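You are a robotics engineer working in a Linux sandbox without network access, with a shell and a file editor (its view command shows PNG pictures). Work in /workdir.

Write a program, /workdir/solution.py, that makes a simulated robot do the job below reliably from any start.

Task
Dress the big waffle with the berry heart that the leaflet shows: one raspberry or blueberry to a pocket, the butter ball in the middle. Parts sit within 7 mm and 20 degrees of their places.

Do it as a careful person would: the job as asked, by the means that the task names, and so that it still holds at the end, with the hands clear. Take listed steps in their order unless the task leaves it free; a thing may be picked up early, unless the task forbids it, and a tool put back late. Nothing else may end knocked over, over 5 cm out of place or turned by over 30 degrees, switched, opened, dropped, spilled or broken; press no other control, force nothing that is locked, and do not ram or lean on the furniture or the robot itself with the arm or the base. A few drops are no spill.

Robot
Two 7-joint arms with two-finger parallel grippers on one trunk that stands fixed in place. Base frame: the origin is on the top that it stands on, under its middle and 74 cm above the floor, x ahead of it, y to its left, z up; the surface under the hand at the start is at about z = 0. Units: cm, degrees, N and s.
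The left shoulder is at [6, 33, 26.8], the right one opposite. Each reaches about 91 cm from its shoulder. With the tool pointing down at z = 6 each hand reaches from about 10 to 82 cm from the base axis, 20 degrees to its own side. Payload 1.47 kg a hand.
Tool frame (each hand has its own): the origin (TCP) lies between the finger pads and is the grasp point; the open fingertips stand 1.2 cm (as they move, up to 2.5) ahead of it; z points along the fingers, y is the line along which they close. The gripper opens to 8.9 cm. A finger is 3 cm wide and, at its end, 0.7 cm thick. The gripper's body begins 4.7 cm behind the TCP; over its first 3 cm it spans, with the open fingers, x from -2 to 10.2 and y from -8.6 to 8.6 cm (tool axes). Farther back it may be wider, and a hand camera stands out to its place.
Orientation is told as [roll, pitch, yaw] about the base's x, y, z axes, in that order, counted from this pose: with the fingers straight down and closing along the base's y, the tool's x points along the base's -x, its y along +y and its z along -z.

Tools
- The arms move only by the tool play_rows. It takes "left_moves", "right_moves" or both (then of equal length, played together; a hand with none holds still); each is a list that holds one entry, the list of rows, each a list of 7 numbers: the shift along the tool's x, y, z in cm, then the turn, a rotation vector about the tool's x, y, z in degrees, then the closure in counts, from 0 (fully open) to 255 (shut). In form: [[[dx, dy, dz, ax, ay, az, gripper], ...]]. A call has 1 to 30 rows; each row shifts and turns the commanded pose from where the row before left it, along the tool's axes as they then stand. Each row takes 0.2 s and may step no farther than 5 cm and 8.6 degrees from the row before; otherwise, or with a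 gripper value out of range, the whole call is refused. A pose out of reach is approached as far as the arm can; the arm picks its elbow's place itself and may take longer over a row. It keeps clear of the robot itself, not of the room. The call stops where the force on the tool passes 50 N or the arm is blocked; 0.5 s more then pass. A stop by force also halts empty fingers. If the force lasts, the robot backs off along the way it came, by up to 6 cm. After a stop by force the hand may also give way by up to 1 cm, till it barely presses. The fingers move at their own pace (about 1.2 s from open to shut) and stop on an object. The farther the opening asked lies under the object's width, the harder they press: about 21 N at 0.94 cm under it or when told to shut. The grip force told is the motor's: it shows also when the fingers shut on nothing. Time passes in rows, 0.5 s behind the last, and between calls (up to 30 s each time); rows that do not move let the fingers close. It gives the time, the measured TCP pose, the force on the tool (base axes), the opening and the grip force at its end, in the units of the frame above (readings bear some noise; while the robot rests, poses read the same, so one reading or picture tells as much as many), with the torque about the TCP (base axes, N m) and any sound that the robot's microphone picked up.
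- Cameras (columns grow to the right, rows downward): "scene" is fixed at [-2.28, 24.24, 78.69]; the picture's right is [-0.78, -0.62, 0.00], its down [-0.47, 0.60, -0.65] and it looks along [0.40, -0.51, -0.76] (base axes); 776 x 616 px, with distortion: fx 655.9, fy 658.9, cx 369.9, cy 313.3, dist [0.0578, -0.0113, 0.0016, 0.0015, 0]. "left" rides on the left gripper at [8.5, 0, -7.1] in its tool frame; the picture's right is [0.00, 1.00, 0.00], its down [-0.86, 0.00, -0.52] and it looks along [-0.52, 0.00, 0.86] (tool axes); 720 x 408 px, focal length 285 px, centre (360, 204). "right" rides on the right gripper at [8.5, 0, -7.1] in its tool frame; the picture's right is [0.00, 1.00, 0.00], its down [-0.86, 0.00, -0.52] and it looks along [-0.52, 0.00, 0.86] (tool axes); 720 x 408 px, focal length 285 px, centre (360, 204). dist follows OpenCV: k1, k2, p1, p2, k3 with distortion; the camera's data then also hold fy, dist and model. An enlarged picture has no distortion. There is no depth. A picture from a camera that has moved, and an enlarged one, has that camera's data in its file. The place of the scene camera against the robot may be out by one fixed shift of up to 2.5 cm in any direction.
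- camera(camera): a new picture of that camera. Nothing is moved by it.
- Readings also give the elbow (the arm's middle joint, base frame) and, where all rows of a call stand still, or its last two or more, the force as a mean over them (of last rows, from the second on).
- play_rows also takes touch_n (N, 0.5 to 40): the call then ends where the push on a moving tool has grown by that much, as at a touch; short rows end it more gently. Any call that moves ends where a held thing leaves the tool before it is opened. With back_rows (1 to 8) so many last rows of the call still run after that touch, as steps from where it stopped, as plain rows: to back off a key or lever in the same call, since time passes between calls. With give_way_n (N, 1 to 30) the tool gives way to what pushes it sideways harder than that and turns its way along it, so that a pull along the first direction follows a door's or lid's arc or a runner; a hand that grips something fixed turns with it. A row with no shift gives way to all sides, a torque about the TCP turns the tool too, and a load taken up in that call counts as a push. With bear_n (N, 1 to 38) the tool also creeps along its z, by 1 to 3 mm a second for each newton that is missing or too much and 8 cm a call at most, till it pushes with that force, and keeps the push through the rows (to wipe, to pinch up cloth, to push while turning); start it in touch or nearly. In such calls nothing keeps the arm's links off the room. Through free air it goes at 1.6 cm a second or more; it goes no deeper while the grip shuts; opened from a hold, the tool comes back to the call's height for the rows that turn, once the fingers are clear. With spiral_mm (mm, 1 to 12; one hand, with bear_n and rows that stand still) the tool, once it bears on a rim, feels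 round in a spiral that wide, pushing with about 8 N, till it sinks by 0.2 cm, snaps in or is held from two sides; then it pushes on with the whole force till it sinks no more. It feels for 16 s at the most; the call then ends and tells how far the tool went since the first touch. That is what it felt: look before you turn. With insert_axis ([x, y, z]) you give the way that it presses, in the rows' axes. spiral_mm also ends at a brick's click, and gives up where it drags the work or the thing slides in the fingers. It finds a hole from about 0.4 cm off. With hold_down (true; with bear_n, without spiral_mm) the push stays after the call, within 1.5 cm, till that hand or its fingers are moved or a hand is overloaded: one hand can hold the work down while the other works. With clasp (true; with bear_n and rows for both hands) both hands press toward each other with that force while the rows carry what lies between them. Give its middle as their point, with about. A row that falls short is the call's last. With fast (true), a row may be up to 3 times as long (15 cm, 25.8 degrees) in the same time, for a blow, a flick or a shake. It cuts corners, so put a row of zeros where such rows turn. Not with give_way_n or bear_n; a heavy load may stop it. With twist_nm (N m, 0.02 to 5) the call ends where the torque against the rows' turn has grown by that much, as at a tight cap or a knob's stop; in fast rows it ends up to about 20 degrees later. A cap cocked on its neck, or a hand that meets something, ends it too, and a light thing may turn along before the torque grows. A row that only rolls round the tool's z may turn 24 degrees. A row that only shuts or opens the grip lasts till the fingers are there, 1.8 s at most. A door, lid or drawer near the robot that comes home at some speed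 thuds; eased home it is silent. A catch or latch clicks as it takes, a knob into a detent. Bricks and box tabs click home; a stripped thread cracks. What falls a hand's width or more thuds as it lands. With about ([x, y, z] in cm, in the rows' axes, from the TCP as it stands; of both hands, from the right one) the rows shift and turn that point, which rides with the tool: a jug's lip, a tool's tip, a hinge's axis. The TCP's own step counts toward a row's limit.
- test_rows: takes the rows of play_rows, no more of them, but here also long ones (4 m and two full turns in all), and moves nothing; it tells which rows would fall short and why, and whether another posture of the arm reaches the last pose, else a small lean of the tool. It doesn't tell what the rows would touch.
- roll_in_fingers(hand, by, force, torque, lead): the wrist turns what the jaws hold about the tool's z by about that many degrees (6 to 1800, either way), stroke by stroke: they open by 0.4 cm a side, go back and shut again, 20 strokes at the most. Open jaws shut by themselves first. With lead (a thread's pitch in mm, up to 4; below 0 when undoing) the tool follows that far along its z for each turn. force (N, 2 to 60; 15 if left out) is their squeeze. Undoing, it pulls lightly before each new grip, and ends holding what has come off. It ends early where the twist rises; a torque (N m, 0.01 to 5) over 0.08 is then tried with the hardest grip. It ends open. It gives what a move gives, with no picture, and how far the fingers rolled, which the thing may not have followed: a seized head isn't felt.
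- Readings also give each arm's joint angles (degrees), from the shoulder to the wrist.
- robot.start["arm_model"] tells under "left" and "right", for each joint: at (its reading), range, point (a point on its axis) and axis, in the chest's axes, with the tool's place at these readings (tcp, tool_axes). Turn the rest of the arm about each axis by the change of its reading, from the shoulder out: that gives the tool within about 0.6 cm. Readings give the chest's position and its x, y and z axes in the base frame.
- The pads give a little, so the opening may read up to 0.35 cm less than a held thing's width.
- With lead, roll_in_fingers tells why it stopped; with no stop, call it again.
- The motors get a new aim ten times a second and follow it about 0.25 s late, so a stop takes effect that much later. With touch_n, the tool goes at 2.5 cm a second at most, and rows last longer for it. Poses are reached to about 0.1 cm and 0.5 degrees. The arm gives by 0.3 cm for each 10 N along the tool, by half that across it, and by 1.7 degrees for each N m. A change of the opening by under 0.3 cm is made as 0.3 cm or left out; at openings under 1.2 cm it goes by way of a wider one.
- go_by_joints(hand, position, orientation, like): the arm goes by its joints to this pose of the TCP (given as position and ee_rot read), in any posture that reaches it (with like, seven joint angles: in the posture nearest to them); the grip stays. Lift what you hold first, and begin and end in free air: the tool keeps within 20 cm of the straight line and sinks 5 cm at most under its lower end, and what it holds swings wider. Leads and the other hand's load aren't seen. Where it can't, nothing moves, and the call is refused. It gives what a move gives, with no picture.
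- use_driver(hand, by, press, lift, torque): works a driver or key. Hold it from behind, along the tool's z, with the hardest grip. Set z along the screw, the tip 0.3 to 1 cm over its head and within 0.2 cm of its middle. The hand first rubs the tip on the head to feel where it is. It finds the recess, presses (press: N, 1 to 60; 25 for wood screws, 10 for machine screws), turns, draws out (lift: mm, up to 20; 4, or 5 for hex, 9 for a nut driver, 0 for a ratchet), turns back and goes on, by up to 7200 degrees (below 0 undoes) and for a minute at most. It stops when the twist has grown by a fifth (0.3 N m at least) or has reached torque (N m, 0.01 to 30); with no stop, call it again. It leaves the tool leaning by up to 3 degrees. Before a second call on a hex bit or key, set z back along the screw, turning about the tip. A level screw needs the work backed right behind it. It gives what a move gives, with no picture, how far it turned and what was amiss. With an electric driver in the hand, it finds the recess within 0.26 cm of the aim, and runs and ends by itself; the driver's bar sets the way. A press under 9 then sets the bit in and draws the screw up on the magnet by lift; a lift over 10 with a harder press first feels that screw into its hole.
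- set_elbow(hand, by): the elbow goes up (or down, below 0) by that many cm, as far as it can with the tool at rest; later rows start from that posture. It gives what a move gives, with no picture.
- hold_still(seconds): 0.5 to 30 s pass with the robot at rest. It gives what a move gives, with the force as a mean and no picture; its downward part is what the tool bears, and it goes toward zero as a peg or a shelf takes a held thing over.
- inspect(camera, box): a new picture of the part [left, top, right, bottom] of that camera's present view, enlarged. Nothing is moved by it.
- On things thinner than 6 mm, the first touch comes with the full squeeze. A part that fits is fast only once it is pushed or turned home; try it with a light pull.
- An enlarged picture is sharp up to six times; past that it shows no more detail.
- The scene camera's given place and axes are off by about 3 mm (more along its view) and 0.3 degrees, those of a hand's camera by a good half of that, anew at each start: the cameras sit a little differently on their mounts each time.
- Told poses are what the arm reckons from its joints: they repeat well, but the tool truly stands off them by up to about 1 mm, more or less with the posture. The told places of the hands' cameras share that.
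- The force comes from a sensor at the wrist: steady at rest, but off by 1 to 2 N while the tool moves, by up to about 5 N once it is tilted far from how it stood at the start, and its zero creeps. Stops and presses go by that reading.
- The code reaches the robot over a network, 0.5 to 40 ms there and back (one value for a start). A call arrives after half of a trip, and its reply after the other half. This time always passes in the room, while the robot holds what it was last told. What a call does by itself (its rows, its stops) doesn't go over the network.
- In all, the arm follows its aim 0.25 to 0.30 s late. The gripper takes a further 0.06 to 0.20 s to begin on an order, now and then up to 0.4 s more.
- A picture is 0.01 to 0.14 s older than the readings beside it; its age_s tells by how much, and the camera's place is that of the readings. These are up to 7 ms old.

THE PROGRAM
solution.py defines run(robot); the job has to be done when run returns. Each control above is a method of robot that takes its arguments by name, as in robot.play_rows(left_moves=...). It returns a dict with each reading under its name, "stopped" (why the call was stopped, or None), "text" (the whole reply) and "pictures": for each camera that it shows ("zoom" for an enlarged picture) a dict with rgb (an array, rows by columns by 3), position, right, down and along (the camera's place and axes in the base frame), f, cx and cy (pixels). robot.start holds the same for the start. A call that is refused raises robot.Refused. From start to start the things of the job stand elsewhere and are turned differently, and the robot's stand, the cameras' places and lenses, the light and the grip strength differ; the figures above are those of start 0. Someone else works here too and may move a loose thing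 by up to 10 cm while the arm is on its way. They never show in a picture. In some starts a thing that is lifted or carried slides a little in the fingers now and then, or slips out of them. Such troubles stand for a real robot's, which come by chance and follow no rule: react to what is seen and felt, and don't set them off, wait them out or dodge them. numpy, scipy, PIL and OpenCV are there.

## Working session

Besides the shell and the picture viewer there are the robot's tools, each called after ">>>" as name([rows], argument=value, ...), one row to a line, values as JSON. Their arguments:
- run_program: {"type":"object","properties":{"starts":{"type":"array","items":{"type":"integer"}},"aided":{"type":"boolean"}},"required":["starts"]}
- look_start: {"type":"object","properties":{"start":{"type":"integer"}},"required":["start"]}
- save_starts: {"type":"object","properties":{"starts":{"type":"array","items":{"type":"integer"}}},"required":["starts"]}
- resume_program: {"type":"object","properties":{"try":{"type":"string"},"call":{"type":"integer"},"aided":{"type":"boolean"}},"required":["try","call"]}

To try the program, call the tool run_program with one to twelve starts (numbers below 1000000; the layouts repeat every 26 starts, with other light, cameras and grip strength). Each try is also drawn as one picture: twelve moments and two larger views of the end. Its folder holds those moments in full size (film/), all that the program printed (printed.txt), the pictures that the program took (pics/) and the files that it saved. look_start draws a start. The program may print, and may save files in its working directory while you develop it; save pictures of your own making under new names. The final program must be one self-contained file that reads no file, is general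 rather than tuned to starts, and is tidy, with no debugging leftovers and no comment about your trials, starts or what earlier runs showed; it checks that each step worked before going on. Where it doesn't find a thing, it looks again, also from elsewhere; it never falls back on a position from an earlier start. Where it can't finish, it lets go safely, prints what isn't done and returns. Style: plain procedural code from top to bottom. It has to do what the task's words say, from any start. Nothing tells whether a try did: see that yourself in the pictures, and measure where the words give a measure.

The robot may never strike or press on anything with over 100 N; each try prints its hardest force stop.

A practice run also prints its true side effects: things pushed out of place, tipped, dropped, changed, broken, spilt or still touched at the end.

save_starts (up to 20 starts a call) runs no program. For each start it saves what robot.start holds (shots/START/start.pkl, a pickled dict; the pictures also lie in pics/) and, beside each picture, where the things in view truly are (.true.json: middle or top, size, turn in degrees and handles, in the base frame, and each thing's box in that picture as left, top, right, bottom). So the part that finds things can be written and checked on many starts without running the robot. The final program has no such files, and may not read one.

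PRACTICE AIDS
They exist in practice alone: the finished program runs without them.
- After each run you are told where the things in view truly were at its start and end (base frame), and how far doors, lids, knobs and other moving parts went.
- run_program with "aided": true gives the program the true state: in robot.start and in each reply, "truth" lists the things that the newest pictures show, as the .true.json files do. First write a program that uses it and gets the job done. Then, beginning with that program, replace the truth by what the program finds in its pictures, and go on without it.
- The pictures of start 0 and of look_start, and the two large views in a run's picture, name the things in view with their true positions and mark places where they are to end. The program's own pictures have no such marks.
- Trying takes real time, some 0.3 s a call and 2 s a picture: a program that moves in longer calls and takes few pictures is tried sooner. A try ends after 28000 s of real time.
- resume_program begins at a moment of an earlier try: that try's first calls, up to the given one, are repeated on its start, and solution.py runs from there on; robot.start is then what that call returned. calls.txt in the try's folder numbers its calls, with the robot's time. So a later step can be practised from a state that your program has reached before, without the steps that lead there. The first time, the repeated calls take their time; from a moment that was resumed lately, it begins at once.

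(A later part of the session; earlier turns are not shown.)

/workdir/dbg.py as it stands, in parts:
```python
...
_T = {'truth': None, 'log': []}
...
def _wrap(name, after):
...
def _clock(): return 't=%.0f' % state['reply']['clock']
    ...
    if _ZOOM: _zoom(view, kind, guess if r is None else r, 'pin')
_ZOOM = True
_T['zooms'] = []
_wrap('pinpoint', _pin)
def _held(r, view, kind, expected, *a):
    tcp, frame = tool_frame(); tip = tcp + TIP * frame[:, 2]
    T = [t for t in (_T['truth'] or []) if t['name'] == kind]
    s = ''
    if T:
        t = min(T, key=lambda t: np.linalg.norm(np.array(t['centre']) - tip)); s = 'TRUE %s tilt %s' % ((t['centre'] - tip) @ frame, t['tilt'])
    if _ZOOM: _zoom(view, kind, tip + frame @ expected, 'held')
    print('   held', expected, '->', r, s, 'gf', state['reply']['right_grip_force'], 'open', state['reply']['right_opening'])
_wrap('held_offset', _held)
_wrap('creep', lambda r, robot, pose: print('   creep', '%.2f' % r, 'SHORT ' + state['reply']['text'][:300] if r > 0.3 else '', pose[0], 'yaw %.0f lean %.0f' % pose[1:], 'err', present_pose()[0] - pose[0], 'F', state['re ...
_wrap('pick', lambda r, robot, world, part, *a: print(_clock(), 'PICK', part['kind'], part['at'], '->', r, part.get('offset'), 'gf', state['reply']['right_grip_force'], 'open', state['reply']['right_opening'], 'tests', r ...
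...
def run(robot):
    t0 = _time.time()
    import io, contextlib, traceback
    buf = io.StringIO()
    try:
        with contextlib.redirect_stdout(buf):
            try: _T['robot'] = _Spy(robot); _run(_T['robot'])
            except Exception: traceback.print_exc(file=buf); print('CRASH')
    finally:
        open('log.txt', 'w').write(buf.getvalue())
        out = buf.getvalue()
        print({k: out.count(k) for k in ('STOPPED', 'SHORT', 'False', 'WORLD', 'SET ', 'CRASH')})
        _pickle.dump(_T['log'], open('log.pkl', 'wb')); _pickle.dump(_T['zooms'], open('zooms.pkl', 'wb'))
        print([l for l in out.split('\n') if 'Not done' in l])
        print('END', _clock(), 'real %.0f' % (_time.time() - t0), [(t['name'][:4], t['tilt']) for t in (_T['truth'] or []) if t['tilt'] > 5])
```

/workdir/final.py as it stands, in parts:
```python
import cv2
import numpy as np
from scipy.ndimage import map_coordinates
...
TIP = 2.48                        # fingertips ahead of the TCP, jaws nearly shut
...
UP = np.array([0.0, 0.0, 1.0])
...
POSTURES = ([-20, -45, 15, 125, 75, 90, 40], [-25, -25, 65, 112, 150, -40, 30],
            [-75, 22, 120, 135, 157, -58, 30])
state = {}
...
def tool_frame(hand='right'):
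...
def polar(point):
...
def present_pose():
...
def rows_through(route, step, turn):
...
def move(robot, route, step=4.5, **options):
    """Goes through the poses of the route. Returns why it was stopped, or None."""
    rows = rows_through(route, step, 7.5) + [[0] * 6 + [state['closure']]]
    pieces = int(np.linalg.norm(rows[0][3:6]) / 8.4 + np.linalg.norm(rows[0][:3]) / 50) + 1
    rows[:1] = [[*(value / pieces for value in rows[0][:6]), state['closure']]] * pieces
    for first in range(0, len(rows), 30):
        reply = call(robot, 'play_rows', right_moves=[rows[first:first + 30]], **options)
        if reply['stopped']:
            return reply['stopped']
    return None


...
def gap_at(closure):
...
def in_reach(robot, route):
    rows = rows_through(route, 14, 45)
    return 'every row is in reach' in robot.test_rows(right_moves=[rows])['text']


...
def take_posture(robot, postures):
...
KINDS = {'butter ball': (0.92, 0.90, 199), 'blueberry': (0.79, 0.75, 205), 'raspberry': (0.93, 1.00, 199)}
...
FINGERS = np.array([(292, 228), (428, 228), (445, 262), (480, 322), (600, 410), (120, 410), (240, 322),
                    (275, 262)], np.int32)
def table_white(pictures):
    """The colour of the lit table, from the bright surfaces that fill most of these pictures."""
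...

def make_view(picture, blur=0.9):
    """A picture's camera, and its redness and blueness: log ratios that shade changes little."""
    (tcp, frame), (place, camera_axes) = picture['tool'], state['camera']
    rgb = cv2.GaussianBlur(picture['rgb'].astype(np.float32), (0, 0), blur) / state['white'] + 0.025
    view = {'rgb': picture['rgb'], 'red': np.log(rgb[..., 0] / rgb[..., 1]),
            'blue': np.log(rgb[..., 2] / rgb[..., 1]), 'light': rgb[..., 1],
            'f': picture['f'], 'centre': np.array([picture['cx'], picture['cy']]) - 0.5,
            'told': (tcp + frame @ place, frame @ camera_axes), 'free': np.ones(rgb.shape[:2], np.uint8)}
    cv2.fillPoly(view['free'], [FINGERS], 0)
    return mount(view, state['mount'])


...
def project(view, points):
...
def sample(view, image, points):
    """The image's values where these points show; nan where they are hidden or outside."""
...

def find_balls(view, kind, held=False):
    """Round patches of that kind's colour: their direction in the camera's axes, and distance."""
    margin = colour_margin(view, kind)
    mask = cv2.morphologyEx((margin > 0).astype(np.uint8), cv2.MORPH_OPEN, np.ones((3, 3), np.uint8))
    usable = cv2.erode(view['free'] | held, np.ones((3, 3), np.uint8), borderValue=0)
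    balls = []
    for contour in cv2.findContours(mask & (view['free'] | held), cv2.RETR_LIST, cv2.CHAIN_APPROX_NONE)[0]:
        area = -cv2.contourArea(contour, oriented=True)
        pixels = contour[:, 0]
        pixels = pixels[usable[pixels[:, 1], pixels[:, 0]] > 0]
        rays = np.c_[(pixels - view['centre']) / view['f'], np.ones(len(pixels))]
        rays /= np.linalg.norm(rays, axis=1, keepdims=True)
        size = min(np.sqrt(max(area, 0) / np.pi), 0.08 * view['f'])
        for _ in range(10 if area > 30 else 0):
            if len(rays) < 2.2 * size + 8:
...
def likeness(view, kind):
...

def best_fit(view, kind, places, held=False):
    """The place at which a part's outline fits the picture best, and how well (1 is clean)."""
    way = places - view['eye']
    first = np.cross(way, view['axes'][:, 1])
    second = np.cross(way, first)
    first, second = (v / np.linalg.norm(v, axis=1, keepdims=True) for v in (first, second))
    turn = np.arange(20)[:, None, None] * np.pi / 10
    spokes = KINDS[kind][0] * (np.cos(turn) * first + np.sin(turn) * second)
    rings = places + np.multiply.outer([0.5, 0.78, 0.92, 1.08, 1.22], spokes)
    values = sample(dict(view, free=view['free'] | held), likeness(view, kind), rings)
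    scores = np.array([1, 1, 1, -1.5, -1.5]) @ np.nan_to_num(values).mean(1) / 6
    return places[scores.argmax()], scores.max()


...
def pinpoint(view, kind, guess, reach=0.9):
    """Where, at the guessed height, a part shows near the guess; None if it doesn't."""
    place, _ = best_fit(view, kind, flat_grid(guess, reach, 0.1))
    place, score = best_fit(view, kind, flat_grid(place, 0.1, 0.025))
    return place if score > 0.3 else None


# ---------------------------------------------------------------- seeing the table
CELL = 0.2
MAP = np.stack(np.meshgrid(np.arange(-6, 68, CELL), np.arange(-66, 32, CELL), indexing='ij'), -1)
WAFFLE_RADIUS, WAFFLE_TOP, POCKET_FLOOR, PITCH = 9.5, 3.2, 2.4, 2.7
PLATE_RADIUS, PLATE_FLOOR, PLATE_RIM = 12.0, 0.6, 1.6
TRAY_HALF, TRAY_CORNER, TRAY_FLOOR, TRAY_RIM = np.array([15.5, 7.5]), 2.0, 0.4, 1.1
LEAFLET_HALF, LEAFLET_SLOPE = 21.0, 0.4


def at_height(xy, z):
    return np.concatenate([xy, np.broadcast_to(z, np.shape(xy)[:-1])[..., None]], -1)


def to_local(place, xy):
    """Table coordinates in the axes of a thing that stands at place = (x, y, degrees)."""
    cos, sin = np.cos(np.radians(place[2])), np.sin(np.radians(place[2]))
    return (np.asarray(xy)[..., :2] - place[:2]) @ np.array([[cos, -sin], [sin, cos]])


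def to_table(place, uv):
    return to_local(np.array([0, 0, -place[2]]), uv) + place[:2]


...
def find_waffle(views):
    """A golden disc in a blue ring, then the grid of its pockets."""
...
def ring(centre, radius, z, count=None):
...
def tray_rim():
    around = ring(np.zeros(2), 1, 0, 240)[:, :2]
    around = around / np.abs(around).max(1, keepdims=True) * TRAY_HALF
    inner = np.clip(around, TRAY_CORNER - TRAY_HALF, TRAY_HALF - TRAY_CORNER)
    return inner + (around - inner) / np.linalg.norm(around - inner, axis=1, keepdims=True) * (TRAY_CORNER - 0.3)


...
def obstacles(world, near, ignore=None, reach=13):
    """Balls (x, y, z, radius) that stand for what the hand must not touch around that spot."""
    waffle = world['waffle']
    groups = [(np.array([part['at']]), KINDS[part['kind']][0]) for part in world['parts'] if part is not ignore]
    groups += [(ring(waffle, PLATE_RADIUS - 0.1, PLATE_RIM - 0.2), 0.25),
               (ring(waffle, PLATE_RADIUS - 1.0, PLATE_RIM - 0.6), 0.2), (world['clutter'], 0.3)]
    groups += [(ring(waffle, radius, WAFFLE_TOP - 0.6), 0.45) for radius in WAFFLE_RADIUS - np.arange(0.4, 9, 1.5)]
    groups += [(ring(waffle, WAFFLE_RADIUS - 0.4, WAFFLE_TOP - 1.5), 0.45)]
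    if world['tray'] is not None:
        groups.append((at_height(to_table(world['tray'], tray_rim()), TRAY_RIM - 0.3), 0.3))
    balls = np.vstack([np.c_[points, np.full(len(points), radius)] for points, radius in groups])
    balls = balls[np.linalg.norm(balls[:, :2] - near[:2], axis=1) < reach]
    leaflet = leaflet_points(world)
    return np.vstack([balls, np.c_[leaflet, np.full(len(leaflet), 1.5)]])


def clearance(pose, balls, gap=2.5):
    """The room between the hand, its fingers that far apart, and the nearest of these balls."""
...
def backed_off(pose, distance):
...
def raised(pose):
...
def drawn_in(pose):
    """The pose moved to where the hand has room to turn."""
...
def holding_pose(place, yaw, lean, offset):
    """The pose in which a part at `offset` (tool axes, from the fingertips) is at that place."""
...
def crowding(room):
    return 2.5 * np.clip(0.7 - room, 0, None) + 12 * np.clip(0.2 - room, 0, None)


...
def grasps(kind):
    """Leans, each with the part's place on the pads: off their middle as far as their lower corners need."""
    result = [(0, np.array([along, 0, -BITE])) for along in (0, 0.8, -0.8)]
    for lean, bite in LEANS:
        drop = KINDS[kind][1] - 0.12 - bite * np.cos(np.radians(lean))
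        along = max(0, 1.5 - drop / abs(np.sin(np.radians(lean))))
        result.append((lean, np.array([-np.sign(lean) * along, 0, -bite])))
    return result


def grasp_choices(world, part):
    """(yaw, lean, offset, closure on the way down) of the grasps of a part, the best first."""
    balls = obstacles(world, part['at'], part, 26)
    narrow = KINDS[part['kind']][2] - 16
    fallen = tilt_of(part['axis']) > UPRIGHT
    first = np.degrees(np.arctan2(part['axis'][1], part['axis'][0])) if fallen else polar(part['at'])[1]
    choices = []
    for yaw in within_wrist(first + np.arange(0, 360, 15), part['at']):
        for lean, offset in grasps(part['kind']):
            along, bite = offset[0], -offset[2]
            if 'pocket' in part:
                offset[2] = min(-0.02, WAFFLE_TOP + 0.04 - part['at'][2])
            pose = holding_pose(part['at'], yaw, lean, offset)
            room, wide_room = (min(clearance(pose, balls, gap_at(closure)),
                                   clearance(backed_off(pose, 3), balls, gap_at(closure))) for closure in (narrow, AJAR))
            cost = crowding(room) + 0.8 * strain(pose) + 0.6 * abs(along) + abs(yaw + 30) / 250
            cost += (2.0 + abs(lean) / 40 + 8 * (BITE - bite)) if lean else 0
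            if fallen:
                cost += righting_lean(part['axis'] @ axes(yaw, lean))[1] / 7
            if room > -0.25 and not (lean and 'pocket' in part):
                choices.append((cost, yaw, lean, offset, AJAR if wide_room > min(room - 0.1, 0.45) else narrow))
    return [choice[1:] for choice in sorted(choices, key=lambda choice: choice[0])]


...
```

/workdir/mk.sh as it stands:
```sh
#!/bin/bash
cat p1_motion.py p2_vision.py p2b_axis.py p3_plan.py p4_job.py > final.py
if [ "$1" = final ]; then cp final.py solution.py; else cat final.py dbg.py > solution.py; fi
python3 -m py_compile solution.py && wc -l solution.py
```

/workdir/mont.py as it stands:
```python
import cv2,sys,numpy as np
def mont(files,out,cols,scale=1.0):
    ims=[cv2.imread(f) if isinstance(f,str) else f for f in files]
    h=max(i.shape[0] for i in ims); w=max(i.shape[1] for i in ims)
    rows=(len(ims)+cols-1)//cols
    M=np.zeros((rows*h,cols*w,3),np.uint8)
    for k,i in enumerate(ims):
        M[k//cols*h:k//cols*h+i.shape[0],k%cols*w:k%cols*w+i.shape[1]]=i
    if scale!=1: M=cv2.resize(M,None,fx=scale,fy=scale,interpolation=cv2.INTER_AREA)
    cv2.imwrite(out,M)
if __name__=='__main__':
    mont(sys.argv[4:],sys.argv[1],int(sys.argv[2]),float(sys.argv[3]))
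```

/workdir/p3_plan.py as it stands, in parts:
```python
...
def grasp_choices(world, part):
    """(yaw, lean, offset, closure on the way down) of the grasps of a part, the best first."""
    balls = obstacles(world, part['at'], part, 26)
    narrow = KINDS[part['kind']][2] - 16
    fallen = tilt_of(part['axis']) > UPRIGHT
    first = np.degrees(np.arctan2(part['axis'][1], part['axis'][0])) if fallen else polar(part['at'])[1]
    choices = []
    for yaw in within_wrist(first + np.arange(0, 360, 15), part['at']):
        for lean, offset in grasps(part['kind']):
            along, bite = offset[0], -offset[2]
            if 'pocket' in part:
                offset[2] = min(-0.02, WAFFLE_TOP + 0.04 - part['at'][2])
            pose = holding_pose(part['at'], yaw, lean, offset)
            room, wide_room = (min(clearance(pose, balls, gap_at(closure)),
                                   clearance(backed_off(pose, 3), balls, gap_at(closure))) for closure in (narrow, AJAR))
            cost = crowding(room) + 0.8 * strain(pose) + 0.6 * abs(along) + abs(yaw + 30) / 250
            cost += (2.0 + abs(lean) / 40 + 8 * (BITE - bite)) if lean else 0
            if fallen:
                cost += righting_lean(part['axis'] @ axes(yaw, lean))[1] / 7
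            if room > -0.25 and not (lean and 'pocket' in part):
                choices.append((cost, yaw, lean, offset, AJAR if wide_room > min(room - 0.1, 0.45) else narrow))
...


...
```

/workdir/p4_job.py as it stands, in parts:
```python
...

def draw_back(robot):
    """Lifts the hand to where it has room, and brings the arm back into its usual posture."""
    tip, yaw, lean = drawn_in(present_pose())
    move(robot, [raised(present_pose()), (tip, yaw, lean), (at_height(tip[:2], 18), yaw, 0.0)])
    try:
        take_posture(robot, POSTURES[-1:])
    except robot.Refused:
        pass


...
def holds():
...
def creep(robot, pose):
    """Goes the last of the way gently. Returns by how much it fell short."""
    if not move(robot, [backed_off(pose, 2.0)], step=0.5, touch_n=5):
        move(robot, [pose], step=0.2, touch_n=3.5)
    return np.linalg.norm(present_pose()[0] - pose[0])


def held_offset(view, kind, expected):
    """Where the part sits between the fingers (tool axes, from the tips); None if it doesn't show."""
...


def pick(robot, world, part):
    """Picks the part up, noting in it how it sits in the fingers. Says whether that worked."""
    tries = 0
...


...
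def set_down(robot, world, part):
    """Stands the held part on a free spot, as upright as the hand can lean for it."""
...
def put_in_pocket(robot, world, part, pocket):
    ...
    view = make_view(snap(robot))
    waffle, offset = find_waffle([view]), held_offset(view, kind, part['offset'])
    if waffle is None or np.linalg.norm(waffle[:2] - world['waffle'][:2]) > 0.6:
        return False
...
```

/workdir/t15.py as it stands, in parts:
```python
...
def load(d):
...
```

>>> resume_program(try="runs/044_start165", call=235)

```text
start 165: the program ran to its end; ended at 287 s after 0 calls; force stops 0; side effects: heart raspberry is still touched; picture: runs/047_start165/film.png
truly, at the start (base frame, cm): raspberry middle [21.7, -18.4, 1.0], turned -155.0 degrees; raspberry middle [36.3, -21.0, 1.0], turned 131.0 degrees; raspberry middle [1.5, -21.8, 1.0], turned 100.0 degrees; blueberry middle [10.9, -10.9, 0.8], turned -6.0 degrees; raspberry middle [31.6, -20.6, 1.0], turned -159.0 degrees; blueberry middle [44.8, -2.2, 1.2], turned -86.0 degrees; raspberry middle [24.2, -10.3, 1.4], turned -127.0 degrees; raspberry middle [46.9, -6.1, 1.4], turned -18.0 degrees; blueberry middle [37.0, -4.8, 1.2], turned -26.0 degrees; butter ball middle [46.1, -18.6, 0.9], turned 149.0 degrees; blueberry middle [41.3, -17.3, 0.8], turned 103.0 degrees; raspberry middle [31.7, -7.1, 1.4], turned 122.0 degrees; raspberry middle [41.6, -10.2, 1.4], turned -34.0 degrees; raspberry middle [33.4, -12.7, 1.4], turned -176.0 degrees; plunger middle [46.5, -54.8, 8.9], turned 0.0 degrees; big waffle middle [30.8, -36.0, 1.9], turned -90.0 degrees
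truly, at the end (base frame, cm): raspberry middle [21.7, -18.4, 1.0], turned -155.0 degrees; raspberry middle [36.3, -21.0, 1.0], turned 131.0 degrees; raspberry middle [13.1, -4.7, 1.0], turned 144.0 degrees; blueberry middle [30.9, -33.3, 3.2], turned -88.0 degrees; raspberry middle [31.6, -20.6, 1.0], turned -159.0 degrees; blueberry middle [28.2, -35.9, 3.2], turned -152.0 degrees; raspberry middle [24.2, -10.3, 1.4], turned -127.0 degrees; raspberry middle [46.9, -6.1, 1.4], turned -18.0 degrees; blueberry middle [33.6, -38.7, 3.2], turned 4.0 degrees; butter ball middle [30.9, -36.0, 3.3], turned 177.0 degrees; blueberry middle [33.6, -33.3, 3.2], turned -179.0 degrees; raspberry middle [31.7, -7.1, 1.4], turned 122.0 degrees; raspberry middle [41.6, -10.2, 1.4], turned -34.0 degrees; blueberry middle [30.8, -38.6, 3.2], turned 79.0 degrees; raspberry middle [7.8, -17.4, 7.8], turned -100.0 degrees; raspberry middle [33.4, -12.7, 1.4], turned -176.0 degrees
['clock: 287.0', 'right_position: [6.96, -17.15, 9.81]', 'right_ee_rot: [0.0, -23.8, -23.2]', 'right_force: [0.3, 1.1, 1.4]', 'right_wrist_torque: [-0.13, 0.11, -0.07]', 'right_opening: 1.72', 'right_grip_force: 3.1', 'right_joint angles: [-26.3, 0.1, 143.4, 151.9, 159.9, -48.7, 156.3]', 'right_elbow: [3.7, -28.32, 56.1]', "right hand out of reach, approached as far as the arm can: row 3 (row 3: the arm would meet the robot's body; short by 2.8 cm and 1.0 degrees)", "right joints allow a turn about the tool's z of: [10.0, -130.0]"]
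```

```bash
cd /workdir && cat > t19.py <<'E'
import pickle, numpy as np, cv2, re, glob
from mont import mont
ims = []
for s, idx in ((161, (0, 2, 4, 5, 8, 14)), (168, (0, 1, 3, 5, 9, 15)), (163, (0, 2, 3, 4, 7, 12)), (162, (0, 1, 3, 5, 10, 13))):
    Z = [z for z in pickle.load(open(f'runs/044_start{s}/zooms.pkl', 'rb')) if z['tag'] == 'held']
    for i in idx:
        ims.append(cv2.imdecode(Z[i]['jpg'], 1)[:, 130:590, ::-1])
mont(ims, 'v/held.png', 6, 0.55)
W = []
for f in glob.glob('runs/044*/log.txt'):
    w = np.array([m.split() for m in re.findall(r'PUT .* waffle \[(.*?)\]', open(f).read())], float)
    W.append(w - [30.85 + 5 * round((w[0, 0] - 30.85) / 5), round(w[0, 1]), 0])
W = np.vstack(W); print(W.mean(0), W.std(0), np.abs(W).max(0))
E
python3 t19.py
```

```text
[0.01005208 0.02552083 0.26041667] [0.06076335 0.04742032 0.17042176] [0.19 0.2  0.91]
```

View /workdir/v/held.png

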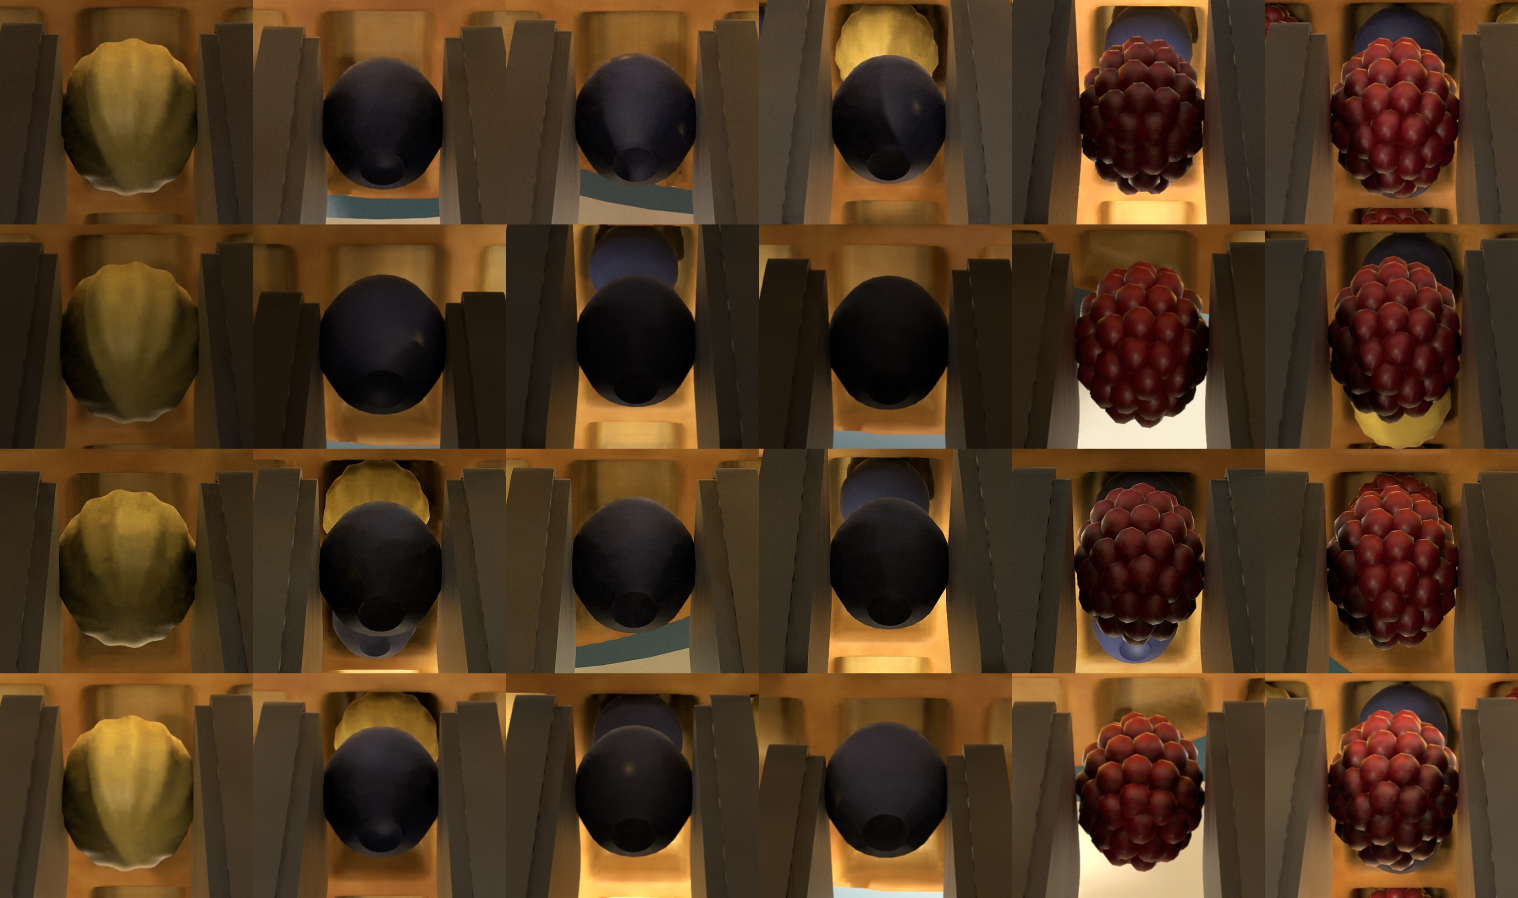

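```bash
cd /workdir && cat > t20.py <<'E'
import pickle, numpy as np, cv2, re, glob, sys
import final
from final import *
np.set_printoptions(suppress=True, precision=2, linewidth=200)

def est(view, kind, tip, frame, expected):
    alongs = np.arange(-1.4, 1.41, 0.02)
    places = tip + (np.outer(alongs, [1, 0, 0]) + expected * [0, 1, 1]) @ frame.T
    way = places - view['eye']
    up = np.cross(way, frame[:, 1]); up /= np.linalg.norm(up, axis=1, keepdims=True)
    turn = np.radians(np.r_[-50:51:10, 130:231:10])[:, None, None]
    spokes = KINDS[kind][0] * (np.cos(turn) * up + np.sin(turn) * frame[:, 1])
    rings = places + np.multiply.outer([0.72, 0.8, 0.9, 1.1, 1.2], spokes)
    colours = np.stack([sample(view, image, rings) for image in (np.log(view['light']), 2 * view['red'], 2 * view['blue'])], -1)
    def step(a, b): return np.tanh(np.nan_to_num(np.linalg.norm(colours[a] - colours[b], axis=-1)) / SC)
    edges = step(2, 3) + step(1, 4) - K * step(0, 2)
    inside = np.nan_to_num(sample(view, likeness(view, kind), rings[1]))
    scores = (edges + L * inside).mean(0)
    k = scores.argmax()
    w = np.clip(scores - scores[k] + 0.15, 0, None) * (np.abs(alongs - alongs[k]) < 0.25)
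    return alongs @ w / w.sum(), scores[k]
D = []
for f in sorted(glob.glob('runs/04[34]*/zooms.pkl')):
    for z in pickle.load(open(f, 'rb')):
        if z['tag'] != 'held': continue
        tcp, frame = z['tool']; tip = tcp + TIP * frame[:, 2]
        state.update(white=z['white'], mount=np.zeros(6), camera=(np.zeros(3), np.eye(3)))
        v = make_view(dict(z, rgb=cv2.imdecode(z['jpg'], 1)), 3.0); v.update(eye=z['eye'], axes=z['axes']); v['free'][:] = 1
        t = min((t for t in z['truth'] if t['name'] == z['kind']), key=lambda t: np.linalg.norm(np.array(t['centre']) - tip))
        for k in ('red', 'blue', 'light'): v[k] = v[k].astype(np.float32)
        del v['rgb']
        D.append((f[14:17], v, z['kind'], tip, frame, (z['at'] - tip) @ frame, (t['centre'] - tip) @ frame))
for SC, K, L in ((0.5, 1, 0.5), (0.8, 1, 0.5), (0.8, 0.5, 0.3), (0.3, 1, 0.5)):
    R = np.array([(*est(v, kind, tip, frame, e), e[0], t[0]) for _, v, kind, tip, frame, e, t in D])
    kinds = np.array([d[2] for d in D]); runs = np.array([d[0] for d in D])
    print(SC, K, L)
    for kind in KINDS:
        r = R[kinds == kind]; d = r[:, 0] - r[:, 2]
        print('  ', kind, len(r), 'est-exp mean %.2f sd %.2f' % (d.mean(), d.std()), np.sort(d)[[0, 1, -2, -1]], 'score', np.sort(r[:, 1])[[0, 1, len(r) // 2]])
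print([(r, round(float(np.median((R[:, 0] - R[:, 2])[runs == r])), 2)) for r in sorted(set(runs))])
E
python3 t20.py
```

```text
0.5 1 0.5
   butter ball 13 est-exp mean 0.07 sd 0.03 [0.01 0.03 0.11 0.12] score [1.6  1.7  1.78]
   blueberry 65 est-exp mean -0.02 sd 0.13 [-0.14 -0.14  0.53  0.58] score [1.14 1.28 1.78]
   raspberry 130 est-exp mean 0.08 sd 0.06 [-0.04 -0.03  0.21  0.25] score [1.48 1.5  1.64]
0.8 1 0.5
   butter ball 13 est-exp mean 0.08 sd 0.03 [0.   0.03 0.11 0.12] score [1.41 1.49 1.55]
   blueberry 65 est-exp mean -0.03 sd 0.08 [-0.13 -0.13  0.04  0.48] score [0.99 1.37 1.87]
   raspberry 130 est-exp mean 0.08 sd 0.06 [-0.05 -0.03  0.21  0.25] score [1.49 1.51 1.68]
0.8 0.5 0.3
   butter ball 13 est-exp mean 0.08 sd 0.03 [0.01 0.03 0.11 0.12] score [1.41 1.43 1.5 ]
   blueberry 65 est-exp mean -0.02 sd 0.08 [-0.13 -0.11  0.04  0.49] score [1.26 1.53 1.94]
   raspberry 130 est-exp mean 0.09 sd 0.08 [-0.05 -0.04  0.46  0.47] score [1.67 1.68 1.81]
0.3 1 0.5
   butter ball 13 est-exp mean 0.08 sd 0.03 [0.02 0.03 0.11 0.12] score [1.67 1.76 1.81]
   blueberry 65 est-exp mean -0.03 sd 0.15 [-0.17 -0.16  0.56  0.56] score [1.14 1.22 1.64]
   raspberry 130 est-exp mean 0.08 sd 0.08 [-0.05 -0.05  0.42  0.45] score [1.41 1.43 1.56]
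[(np.str_('141'), 0.04), (np.str_('156'), 0.05), (np.str_('158'), 0.04), (np.str_('159'), 0.02), (np.str_('160'), 0.05), (np.str_('161'), 0.06), (np.str_('162'), 0.02), (np.str_('163'), 0.08), (np.str_('165'), 0.05), (np.str_('166'), 0.05), (np.str_('168'), 0.05), (np.str_('169'), 0.07), (np.str_('171'), 0.01)]
```

```bash
cd /workdir && python3 - <<'E'
def sub(path, old, new, count=1):
    s = open(path).read()
    assert s.count(old) >= 1, (path, old)
    open(path, 'w').write(s.replace(old, new, count))

sub('p1_motion.py', '''    """Goes through the poses of the route. Returns why it was stopped, or None."""''',
 '''    """Goes through the poses of the route. Returns why it did not get to their end, or None."""''')
sub('p1_motion.py', """        if reply['stopped']:
            return reply['stopped']
    return None
""", """        if reply['stopped'] or 'out of reach' in reply['text']:
            return reply['stopped'] or 'out of reach'
    return 'fell short' if np.linalg.norm(present_pose()[0] - route[-1][0]) > 0.8 else None
""")
sub('p1_motion.py', """    rows = rows_through(route, 14, 45)
    return 'every""", """    for coarseness in (1, 1.4, 2, 3, 5):
        rows = rows_through(route, 3 * coarseness, 10 * coarseness)
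        if len(rows) <= 30:
            break
    return 'every""")
sub('p1_motion.py', "robot.test_rows(right_moves=[rows])['text']", "robot.test_rows(right_moves=[rows[:30]])['text']")

sub('p2_vision.py', "def make_view(picture, blur=0.9):", "def make_view(picture, enlarged=False):")
sub('p2_vision.py', "(0, 0), blur) / state", "(0, 0), 3.0 if enlarged else 0.9) / state")
sub('p2_vision.py', "    cv2.fillPoly(view['free'], [FINGERS], 0)\n", "    if not enlarged:\n        cv2.fillPoly(view['free'], [FINGERS], 0)\n")
sub('p2_vision.py', "def best_fit(view, kind, places, held=False):", "def best_fit(view, kind, places):")
sub('p2_vision.py', "sample(dict(view, free=view['free'] | held), likeness(view, kind), rings)", "sample(view, likeness(view, kind), rings)")
sub('p2_vision.py', "def find_balls(view, kind, held=False):", "def find_balls(view, kind):")
sub('p2_vision.py', "cv2.erode(view['free'] | held,", "cv2.erode(view['free'],")
sub('p2_vision.py', "mask & (view['free'] | held)", "mask & view['free']")
sub('p2_vision.py', """    return place if score > 0.3 else None


# ---------------------------------------------------------------- seeing the table""", """    return place if score > 0.3 else None


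def slide_seen(view, kind, expected, frame):
    \"\"\"How far along the pads a held part shows from its expected place, by its two free edges.\"\"\"
    slides = np.arange(-1.2, 1.21, 0.02)
    places = expected + np.outer(slides, frame[:, 0])
    up = np.cross(places - view['eye'], frame[:, 1])
    up /= np.linalg.norm(up, axis=1, keepdims=True)
    turn = np.radians(np.r_[-50:51:10, 130:231:10])[:, None, None]
    spokes = KINDS[kind][0] * (np.cos(turn) * up + np.sin(turn) * frame[:, 1])
    rings = places + np.multiply.outer([0.72, 0.8, 0.9, 1.1, 1.2], spokes)
    colours = np.stack([sample(view, image, rings)
                        for image in (np.log(view['light']), 2 * view['red'], 2 * view['blue'])], -1)

    def contrast(a, b):
        return np.tanh(np.nan_to_num(np.linalg.norm(colours[a] - colours[b], axis=-1)) / 0.8)

    inside = np.nan_to_num(sample(view, likeness(view, kind), rings[1]))
    scores = (contrast(2, 3) + contrast(1, 4) - contrast(0, 2) + inside / 2).mean(0)
    weights = np.clip(scores - scores.max() + 0.15, 0, None) * (np.abs(slides - slides[scores.argmax()]) < 0.25)
    return slides @ weights / weights.sum()


# ---------------------------------------------------------------- seeing the table""")

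# tray rim, wider choice of places on the pads
sub('p2_vision.py', "np.array([15.5, 7.5]), 2.0", "np.array([15.55, 7.55]), 2.0")
sub('p3_plan.py', "* (TRAY_CORNER - 0.3)", "* (TRAY_CORNER - 0.15)")
sub('p3_plan.py', "ring(np.zeros(2), 1, 0, 240)", "ring(np.zeros(2), 1, 0, 480)")
sub('p3_plan.py', "TRAY_RIM - 0.3), 0.3))", "TRAY_RIM - 0.2), 0.24))")
sub('p3_plan.py', "    return 2.5 * np.clip(0.7 - room, 0, None) + 12 * np.clip(0.2 - room, 0, None)",
    "    return np.clip(np.array([0.7, 0.2, 0.03]) - room, 0, None) @ [2.5, 12, 30]")
sub('p3_plan.py', "for along in (0, 0.8, -0.8)]", "for along in (0, 0.6, -0.6, 1.0, -1.0)]")
sub('p3_plan.py', "0.6 * abs(along)", "0.8 * along ** 2")
sub('p3_plan.py', "AJAR if wide_room > min(room - 0.1, 0.45) else narrow", "AJAR if wide_room > 0.45 else narrow")

s = open('p4_job.py').read()
a = s.index('def held_offset'); b = s.index('def pick(')
s = s[:a] + '''def has_slid(robot, view, part):
    """Whether the held part has left the place between the fingers at which it was taken."""
    tcp, frame = tool_frame()
    expected = tcp + frame @ (part['offset'] + [0, 0, TIP])
    return abs(slide_seen(close_up(robot, view, expected), part['kind'], expected, frame) - 0.04) > 0.23


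''' + s[b:]
s = s.replace("""    waffle, offset = find_waffle([view]), held_offset(view, kind, part['offset'])
""", """    if has_slid(robot, view, part):
        return set_down(robot, world, part)
    waffle = find_waffle([view])
""")
s = s.replace('''def draw_back(robot):
    """Lifts the hand to where it has room, and brings the arm back into its usual posture."""
    tip, yaw, lean = drawn_in(present_pose())
    move(robot, [raised(present_pose()), (tip, yaw, lean), (at_height(tip[:2], 18), yaw, 0.0)])
    try:
        take_posture(robot, POSTURES[-1:])
    except robot.Refused:
        pass
''', '''def close_up(robot, view, point):
    """The present view around that point, enlarged six times."""
    column, row = np.clip(project(view, point), [60, 34], [660, 374]).astype(int).tolist()
    picture = robot.inspect(camera='right', box=[column - 60, row - 34, column + 60, row + 34])['pictures']['zoom']
    return make_view(dict(picture, tool=tool_frame()), enlarged=True)


def draw_back(robot):
    """Lifts the hand to where it has room, and brings the arm back into its usual posture."""
    move(robot, [raised(present_pose())])
    move(robot, [drawn_in(present_pose())])
    tip, yaw, _ = present_pose()
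    move(robot, [(at_height(tip[:2], 18), yaw, 0.0)])
    if present_pose()[0][2] > 14:
        with contextlib.suppress(robot.Refused):
            take_posture(robot, POSTURES[-1:])
''')
s = s.replace('''    if not move(robot, [backed_off(pose, 2.0)], step=0.5, touch_n=5):
        move(robot, [pose], step=0.2, touch_n=3.5)
''', '''    if not move(robot, [backed_off(pose, 2.0)], step=0.5, touch_n=5):
        move(robot, [pose], step=0.2, touch_n=3.5)
''')
open('p4_job.py', 'w').write(s)
sub('p1_motion.py', "import cv2\n", "import contextlib\n\nimport cv2\n")

s = open('dbg.py').read()
a = s.index('def _held('); b = s.index("_wrap('creep'")
s = s[:a] + '''def _held(r, view, kind, expected, frame):
    tip = tool_frame()[0] + TIP * frame[:, 2]
    T = [t for t in (_T['truth'] or []) if t['name'] == kind]
    s = ''
    if T:
        t = min(T, key=lambda t: np.linalg.norm(np.array(t['centre']) - tip)); s = 'TRUE %s tilt %s' % ((t['centre'] - tip) @ frame, t['tilt'])
    print('   held', (expected - tip) @ frame, '->', (expected - tip) @ frame + [r, 0, 0], s, 'gf', state['reply']['right_grip_force'], 'open', state['reply']['right_opening'], 'slide %.2f' % r, 'SLID' if abs(r - 0.04) > 0.23 else '')
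_wrap('slide_seen', _held)
_wrap('move', lambda r, robot, route, *a, **k: r in ('out of reach', 'fell short') and print('   UNREACHED', _clock(), r, route[-1], present_pose(), [l for l in state['reply']['text'].split('\\n') if 'reach' in l]))
_wrap('next_step', lambda r, robot, world: not r and 'held' in state and not holds() and print('   LOST', _clock(), state['held']['kind'], state['reply']['right_opening'], state['reply']['right_grip_force']))
''' + s[b:]
s = s.replace("_ZOOM = True", "_ZOOM = False").replace("'SET ', 'CRASH')", "'SET ', 'CRASH', 'SLID', 'UNREACHED', 'LOST', 'SOUND') if k in out").replace("{k: out.count(k) for k in ('STOPPED', 'SHORT', 'False', 'WORLD', 'SET ', 'CRASH', 'SLID', 'UNREACHED', 'LOST', 'SOUND') if k in out})", "{k: out.count(k) for k in ('STOPPED', 'SHORT', 'False', 'WORLD', 'SET ', 'CRASH', 'SLID', 'UNREACHED', 'LOST', 'SOUND') if k in out})")
open('dbg.py', 'w').write(s)
E
./mk.sh; grep -n "out.count" dbg.py; cat > t21.py <<'E'
import time, numpy as np, final
from final import *
for at, kind, tray in (((50.6, -18.4, 1.15), 'blueberry', (37.8, -12, 0)), ((21.4, -12.5, .75), 'blueberry', (37.8, -12, 0)), ((52.1, -8.0, 1.3), 'butter ball', (37.8, -2, 0)), ((51.1, 2.1, 1.15), 'blueberry', (37.8, 8, 0)), ((40, -12, 1.4), 'raspberry', (37.8, -12, 0))):
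    part = {'kind': kind, 'at': np.array(at), 'axis': UP}
    world = {'waffle': np.array([35.85, tray[1] - 29, 0]), 'tray': np.array(tray, float), 'leaflet': np.array([55, tray[1] - 16, 0.]), 'clutter': np.zeros((0, 3)), 'parts': [part]}
    t = time.time(); C = grasp_choices(world, part); t = time.time() - t
    balls = obstacles(world, part['at'], part, 26)
    print(at, len(C), '%.1fs' % t, [(round(y), l, round(o[0], 2), c, round(clearance(holding_pose(part['at'], y, l, o), balls, gap_at(c)), 2)) for y, l, o, c in C[:4]])
E
python3 t21.py | sed 's/np.float64//g'
```

```text
1102 solution.py
75:        print({k: out.count(k) for k in ('STOPPED', 'SHORT', 'False', 'WORLD', 'SET ', 'CRASH', 'SLID', 'UNREACHED', 'LOST', 'SOUND') if k in out})
(50.6, -18.4, 1.15) 102 0.2s [(108, 45, (-0.83), 189, (-0.04)), (108, 53, (-0.86), 189, (-0.04)), (-72, -24, (0.45), 189, (-0.09)), (108, 30, (-0.62), 189, (-0.09))]
(21.4, -12.5, 0.75) 312 0.2s [(-7, 0, (-1.0), 189, (0.04)), (173, 0, (1.0), 189, (0.04)), (8, 0, (-1.0), 189, (0.0)), (188, 0, (1.0), 189, (0.0))]
(52.1, -8.0, 1.3) 58 0.2s [(-17, 0, (0.0), 183, (-0.06)), (-2, 0, (0.0), 183, (-0.06)), (13, 0, (0.0), 183, (-0.06)), (-17, 0, (-0.6), 183, (-0.06))]
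(51.1, 2.1, 1.15) 92 0.2s [(128, 55, (-0.73), 189, (0.2)), (128, 53, (-0.79), 189, (0.1)), (128, 53, (-0.86), 189, (0.01)), (128, 45, (-0.83), 189, (-0.02))]
(40, -12, 1.4) 275 0.2s [(-28, 0, (0.0), 170, (4.24)), (-43, 0, (0.0), 170, (4.4)), (-13, 0, (0.0), 170, (4.3)), (-58, 0, (0.0), 170, (4.72))]
```

```bash
cd /workdir && python3 - <<'E'
def sub(path, old, new, count=1):
    s = open(path).read()
    assert s.count(old) >= 1, (path, old)
    open(path, 'w').write(s.replace(old, new, count))
sub('p3_plan.py', """    first = np.degrees(np.arctan2(part['axis'][1], part['axis'][0])) if fallen else polar(part['at'])[1]
""", """    radius, first = polar(part['at'])
    if fallen:
        first = np.degrees(np.arctan2(part['axis'][1], part['axis'][0]))
    elif radius > 16 and world['tray'] is not None:
        first = world['tray'][2]
""")
E
./mk.sh; python3 t21.py | sed 's/np.float64//g' | head -2
```

```text
1106 solution.py
(50.6, -18.4, 1.15) 108 0.2s [(120, 55, (-0.73), 189, (-0.04)), (-30, 0, (0.0), 189, (-0.21)), (-45, 0, (0.0), 189, (-0.21)), (-15, 0, (0.0), 189, (-0.21))]
(21.4, -12.5, 0.75) 312 0.2s [(0, 0, (-1.0), 189, (0.26)), (180, 0, (1.0), 189, (0.26)), (180, 53, (-0.86), 189, (0.27)), (180, 53, (-0.79), 189, (0.37))]
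```

>>> run_program(starts=[194])

```text
start 194: the program ran to its end; ended at 610 s after 442 calls; force stops 0; side effects: none; picture: runs/048_start194/film.png
truly, at the start (base frame, cm): raspberry middle [9.8, -23.4, 1.0], turned -28.0 degrees; raspberry middle [48.0, -10.8, 1.4], turned -128.0 degrees; raspberry middle [22.6, -20.5, 1.0], turned 141.0 degrees; blueberry middle [45.4, -17.7, 1.2], turned -60.0 degrees; raspberry middle [10.1, -18.3, 1.0], turned -64.0 degrees; blueberry middle [50.6, -18.4, 1.2], turned 36.0 degrees; raspberry middle [40.7, -12.1, 1.4], turned -93.0 degrees; raspberry middle [11.3, -5.4, 1.0], turned -50.0 degrees; blueberry middle [44.2, -6.5, 1.2], turned 179.0 degrees; butter ball middle [49.6, -24.1, 0.9], turned -109.0 degrees; blueberry middle [36.7, -15.7, 1.2], turned 120.0 degrees; raspberry middle [31.7, -22.1, 1.0], turned 146.0 degrees; raspberry middle [14.8, -19.2, 1.0], turned 99.0 degrees; blueberry middle [21.3, -35.3, 0.8], turned -171.0 degrees; raspberry middle [42.4, -26.8, 1.0], turned 5.0 degrees; raspberry middle [30.7, -26.5, 1.0], turned 71.0 degrees
truly, at the end (base frame, cm): raspberry middle [35.8, -46.4, 3.4], turned 0.0 degrees; raspberry middle [30.5, -41.0, 3.4], turned -101.0 degrees; raspberry middle [41.2, -43.7, 3.4], turned -81.0 degrees; blueberry middle [38.5, -38.2, 3.2], turned -108.0 degrees; raspberry middle [38.7, -40.9, 3.4], turned -94.0 degrees; blueberry middle [33.2, -41.0, 3.2], turned 86.0 degrees; raspberry middle [33.2, -43.7, 3.4], turned -154.0 degrees; raspberry middle [35.9, -35.6, 3.4], turned 23.0 degrees; blueberry middle [38.7, -43.7, 3.2], turned -91.0 degrees; butter ball middle [35.9, -41.1, 3.3], turned -78.0 degrees; blueberry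 middle [35.9, -43.7, 3.2], turned 56.0 degrees; raspberry middle [38.6, -46.3, 3.4], turned -34.0 degrees; raspberry middle [41.2, -38.3, 3.4], turned -51.0 degrees; blueberry middle [35.9, -38.2, 3.2], turned -25.0 degrees; raspberry middle [33.2, -38.3, 3.4], turned 35.0 degrees; raspberry middle [38.7, -35.6, 3.4], turned -168.0 degrees
{'WORLD': 3, 'SET ': 3, 'SLID': 1}
[]
END t=610 real 637 []
```

```bash
cd /workdir && grep -B4 -A8 SLID runs/048_start194/log.txt | cut -c1-170; grep -o "slide.*" runs/048_start194/log.txt | tr '\n' ' '; ls runs/048_start194/pics/*zoom.png | tr '\n' ' ' | cut -c1-600; python3 mont.py v/held2.png 6 0.4 runs/048_start194/pics/*zoom.png
```

```text
   pinpoint blueberry [ 45.42 -17.62   1.15] -> [ 45.39 -17.6    1.15] 
   creep 0.11  [ 45.39 -17.     0.93] yaw -90 lean 0 err [-0.01  0.06  0.09] F [0.4, -0.3, 0.0]
   grip True from 170 1.6 2.5
t=138 PICK blueberry [ 45.39 -17.6    1.15] -> True [-0.66  0.   -0.14] gf 3.2 open 1.6 tests 11
   held [-0.66 -0.   -0.14] -> [-0.04 -0.   -0.14]  gf 2.8 open 1.6 slide 0.63 SLID
   creep 0.05  [17.46 -5.91  0.71] yaw 188 lean -0 err [0.   0.05 0.02] F [0.2, 0.0, -0.2]
   pinpoint blueberry [16.8  -6.    0.75] -> [16.83 -5.9   0.75] 
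t=160 SET blueberry [16.83 -5.9   0.75] True tests 13
t=160 PUT blueberry (1, 1) True waffle [ 35.88 -41.01   0.15]
   pinpoint blueberry [16.83 -5.9   0.75] -> [16.8  -5.92  0.75] 
   creep 0.06  [16.8  -5.92  0.53] yaw -29 lean 0 err [0.05 0.04 0.02] F [0.1, -0.2, -0.2]
   grip True from 170 1.55 2.1
t=178 PICK blueberry [16.8  -5.92  0.75] -> True [ 0.03 -0.   -0.11] gf 2.5 open 1.55 tests 15
slide 0.11  slide -0.02  slide -0.06  slide 0.63 SLID slide -0.03  slide 0.01  slide 0.00  slide -0.09  slide 0.01  slide 0.09  slide 0.12  slide 0.07  slide 0.14  slide 0.12  slide 0.03  slide -0.02  slide 0.12  runs/048_start194/pics/051_zoom.png runs/048_start194/pics/075_zoom.png runs/048_start194/pics/099_zoom.png runs/048_start194/pics/124_zoom.png runs/048_start194/pics/150_zoom.png runs/048_start194/pics/173_zoom.png runs/048_start194/pics/224_zoom.png runs/048_start194/pics/265_zoom.png runs/048_start194/pics/288_zoom.png runs/048_start194/pics/309_zoom.png runs/048_start194/pics/331_zoom.png runs/048_start194/pics/353_zoom.png runs/048_start194/pics/374_zoom.png runs/048_start194/pics/395_zoom.png runs/048_start194/pics/415_zoom.png runs/048_start194/pics/436_zoom.png runs/048_start194/pics/4
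```

View /workdir/v/held2.png

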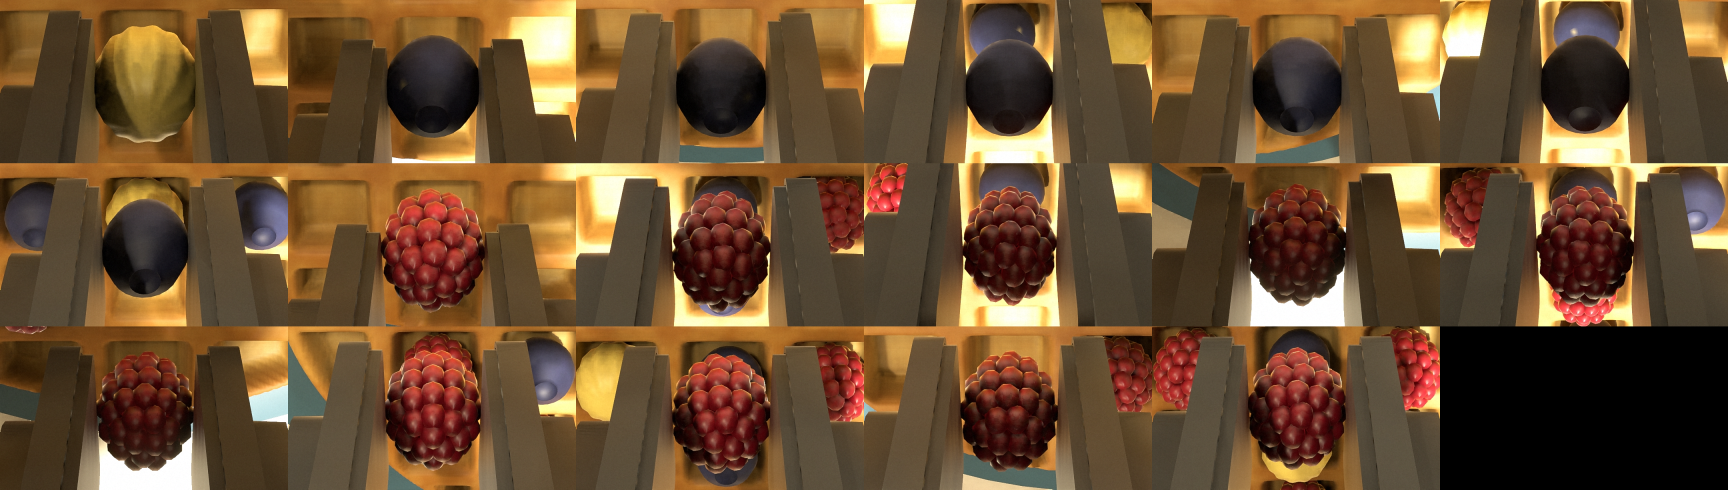

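```bash
cd /workdir && cat > t22.py <<'E'
import pickle, numpy as np, cv2, re, glob, sys, json
from PIL import Image
import final
from final import *
np.set_printoptions(suppress=True, precision=2, linewidth=220)
def parts(view, kind, expected, frame):
    slides = np.arange(-1.2, 1.21, 0.02)
    places = expected + np.outer(slides, frame[:, 0])
    up = np.cross(places - view['eye'], frame[:, 1]); up /= np.linalg.norm(up, axis=1, keepdims=True)
    turn = np.radians(np.r_[-50:51:10, 130:231:10])[:, None, None]
    spokes = KINDS[kind][0] * (np.cos(turn) * up + np.sin(turn) * frame[:, 1])
    rings = places + np.multiply.outer([0.72, 0.8, 0.9, 1.1, 1.2], spokes)
    colours = np.stack([sample(view, image, rings) for image in (np.log(view['light']), 2 * view['red'], 2 * view['blue'])], -1)
    def contrast(a, b): return np.tanh(np.nan_to_num(np.linalg.norm(colours[a] - colours[b], axis=-1)) / 0.8)
    inside = np.nan_to_num(sample(view, likeness(view, kind), rings[1]))
    return slides, contrast(2, 3) + contrast(1, 4), contrast(0, 2), inside
D = []
for f in sorted(glob.glob('runs/04[34]*/zooms.pkl')):
    for z in pickle.load(open(f, 'rb')):
        if z['tag'] != 'held': continue
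        tcp, frame = z['tool']
        state.update(white=z['white'], mount=np.zeros(6), camera=(np.zeros(3), np.eye(3)))
        v = make_view(dict(z, rgb=cv2.imdecode(z['jpg'], 1)), True); v.update(eye=z['eye'], axes=z['axes'])
        D.append((z['kind'], *parts(v, z['kind'], z['at'], frame)))
d = 'runs/048_start194/pics/'
state['white'] = table_white([{'rgb': np.array(Image.open(f).convert('RGB'))} for f in sorted(glob.glob(d + '*_right.png'))[1:10]])
c = json.load(open(d + '124_zoom.json')); A = np.array([c['right'], c['down'], c['along']]).T
v = make_view(dict(c, rgb=np.array(Image.open(d + '124_zoom.png').convert('RGB')), tool=(np.zeros(3), np.eye(3))), True); v.update(eye=np.array(c['position']), axes=A)
ray = A @ np.array([(360 - c['cx']) / c['f'], (215 - c['cy']) / c['f'], 1]); at = v['eye'] + ray / np.linalg.norm(ray) * 13.1
frame = A @ np.array([[0, 1, 0], [-0.857, 0, -0.516], [-0.516, 0, 0.857]])
D.append(('blueberry', *parts(v, 'blueberry', at, frame)))
_, s, e, k, i = D[-1]
for name, a in (('edge', e), ('inner', k), ('inside', i)): print(name, a[:11].mean(0)[40:110:4], '\n     ', a[11:].mean(0)[40:110:4])
print(s[40:110:4])
pickle.dump(D, open('held.pkl', 'wb'))
E
python3 t22.py
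```

```text
edge [1.52 1.75 1.91 1.98 1.99 1.95 1.77 1.59 1.31 1.26 1.23 1.18 1.05 0.86 0.74 0.67 0.7  0.72] 
      [0.57 0.68 0.85 1.08 1.23 1.18 1.09 1.16 0.98 0.86 0.92 1.   1.09 1.28 1.57 1.82 1.55 1.13]
inner [0.97 0.96 0.86 0.65 0.53 0.45 0.39 0.36 0.38 0.31 0.19 0.15 0.15 0.17 0.18 0.21 0.22 0.26] 
      [0.11 0.1  0.13 0.15 0.18 0.18 0.26 0.48 0.46 0.56 0.41 0.27 0.27 0.36 0.36 0.36 0.46 0.7 ]
inside [-1.   -1.   -1.   -1.   -0.99 -0.82 -0.43 -0.15  0.2   0.58  0.67  0.74  0.75  0.81  0.81  0.77  0.79  0.77] 
      [ 0.92  0.87  0.8   0.74  0.73  0.71  0.69  0.57  0.01  0.45  0.81  0.77  0.64  0.64  0.78  0.63  0.36 -0.05]
[-0.4  -0.32 -0.24 -0.16 -0.08  0.    0.08  0.16  0.24  0.32  0.4   0.48  0.56  0.64  0.72  0.8   0.88  0.96]
```

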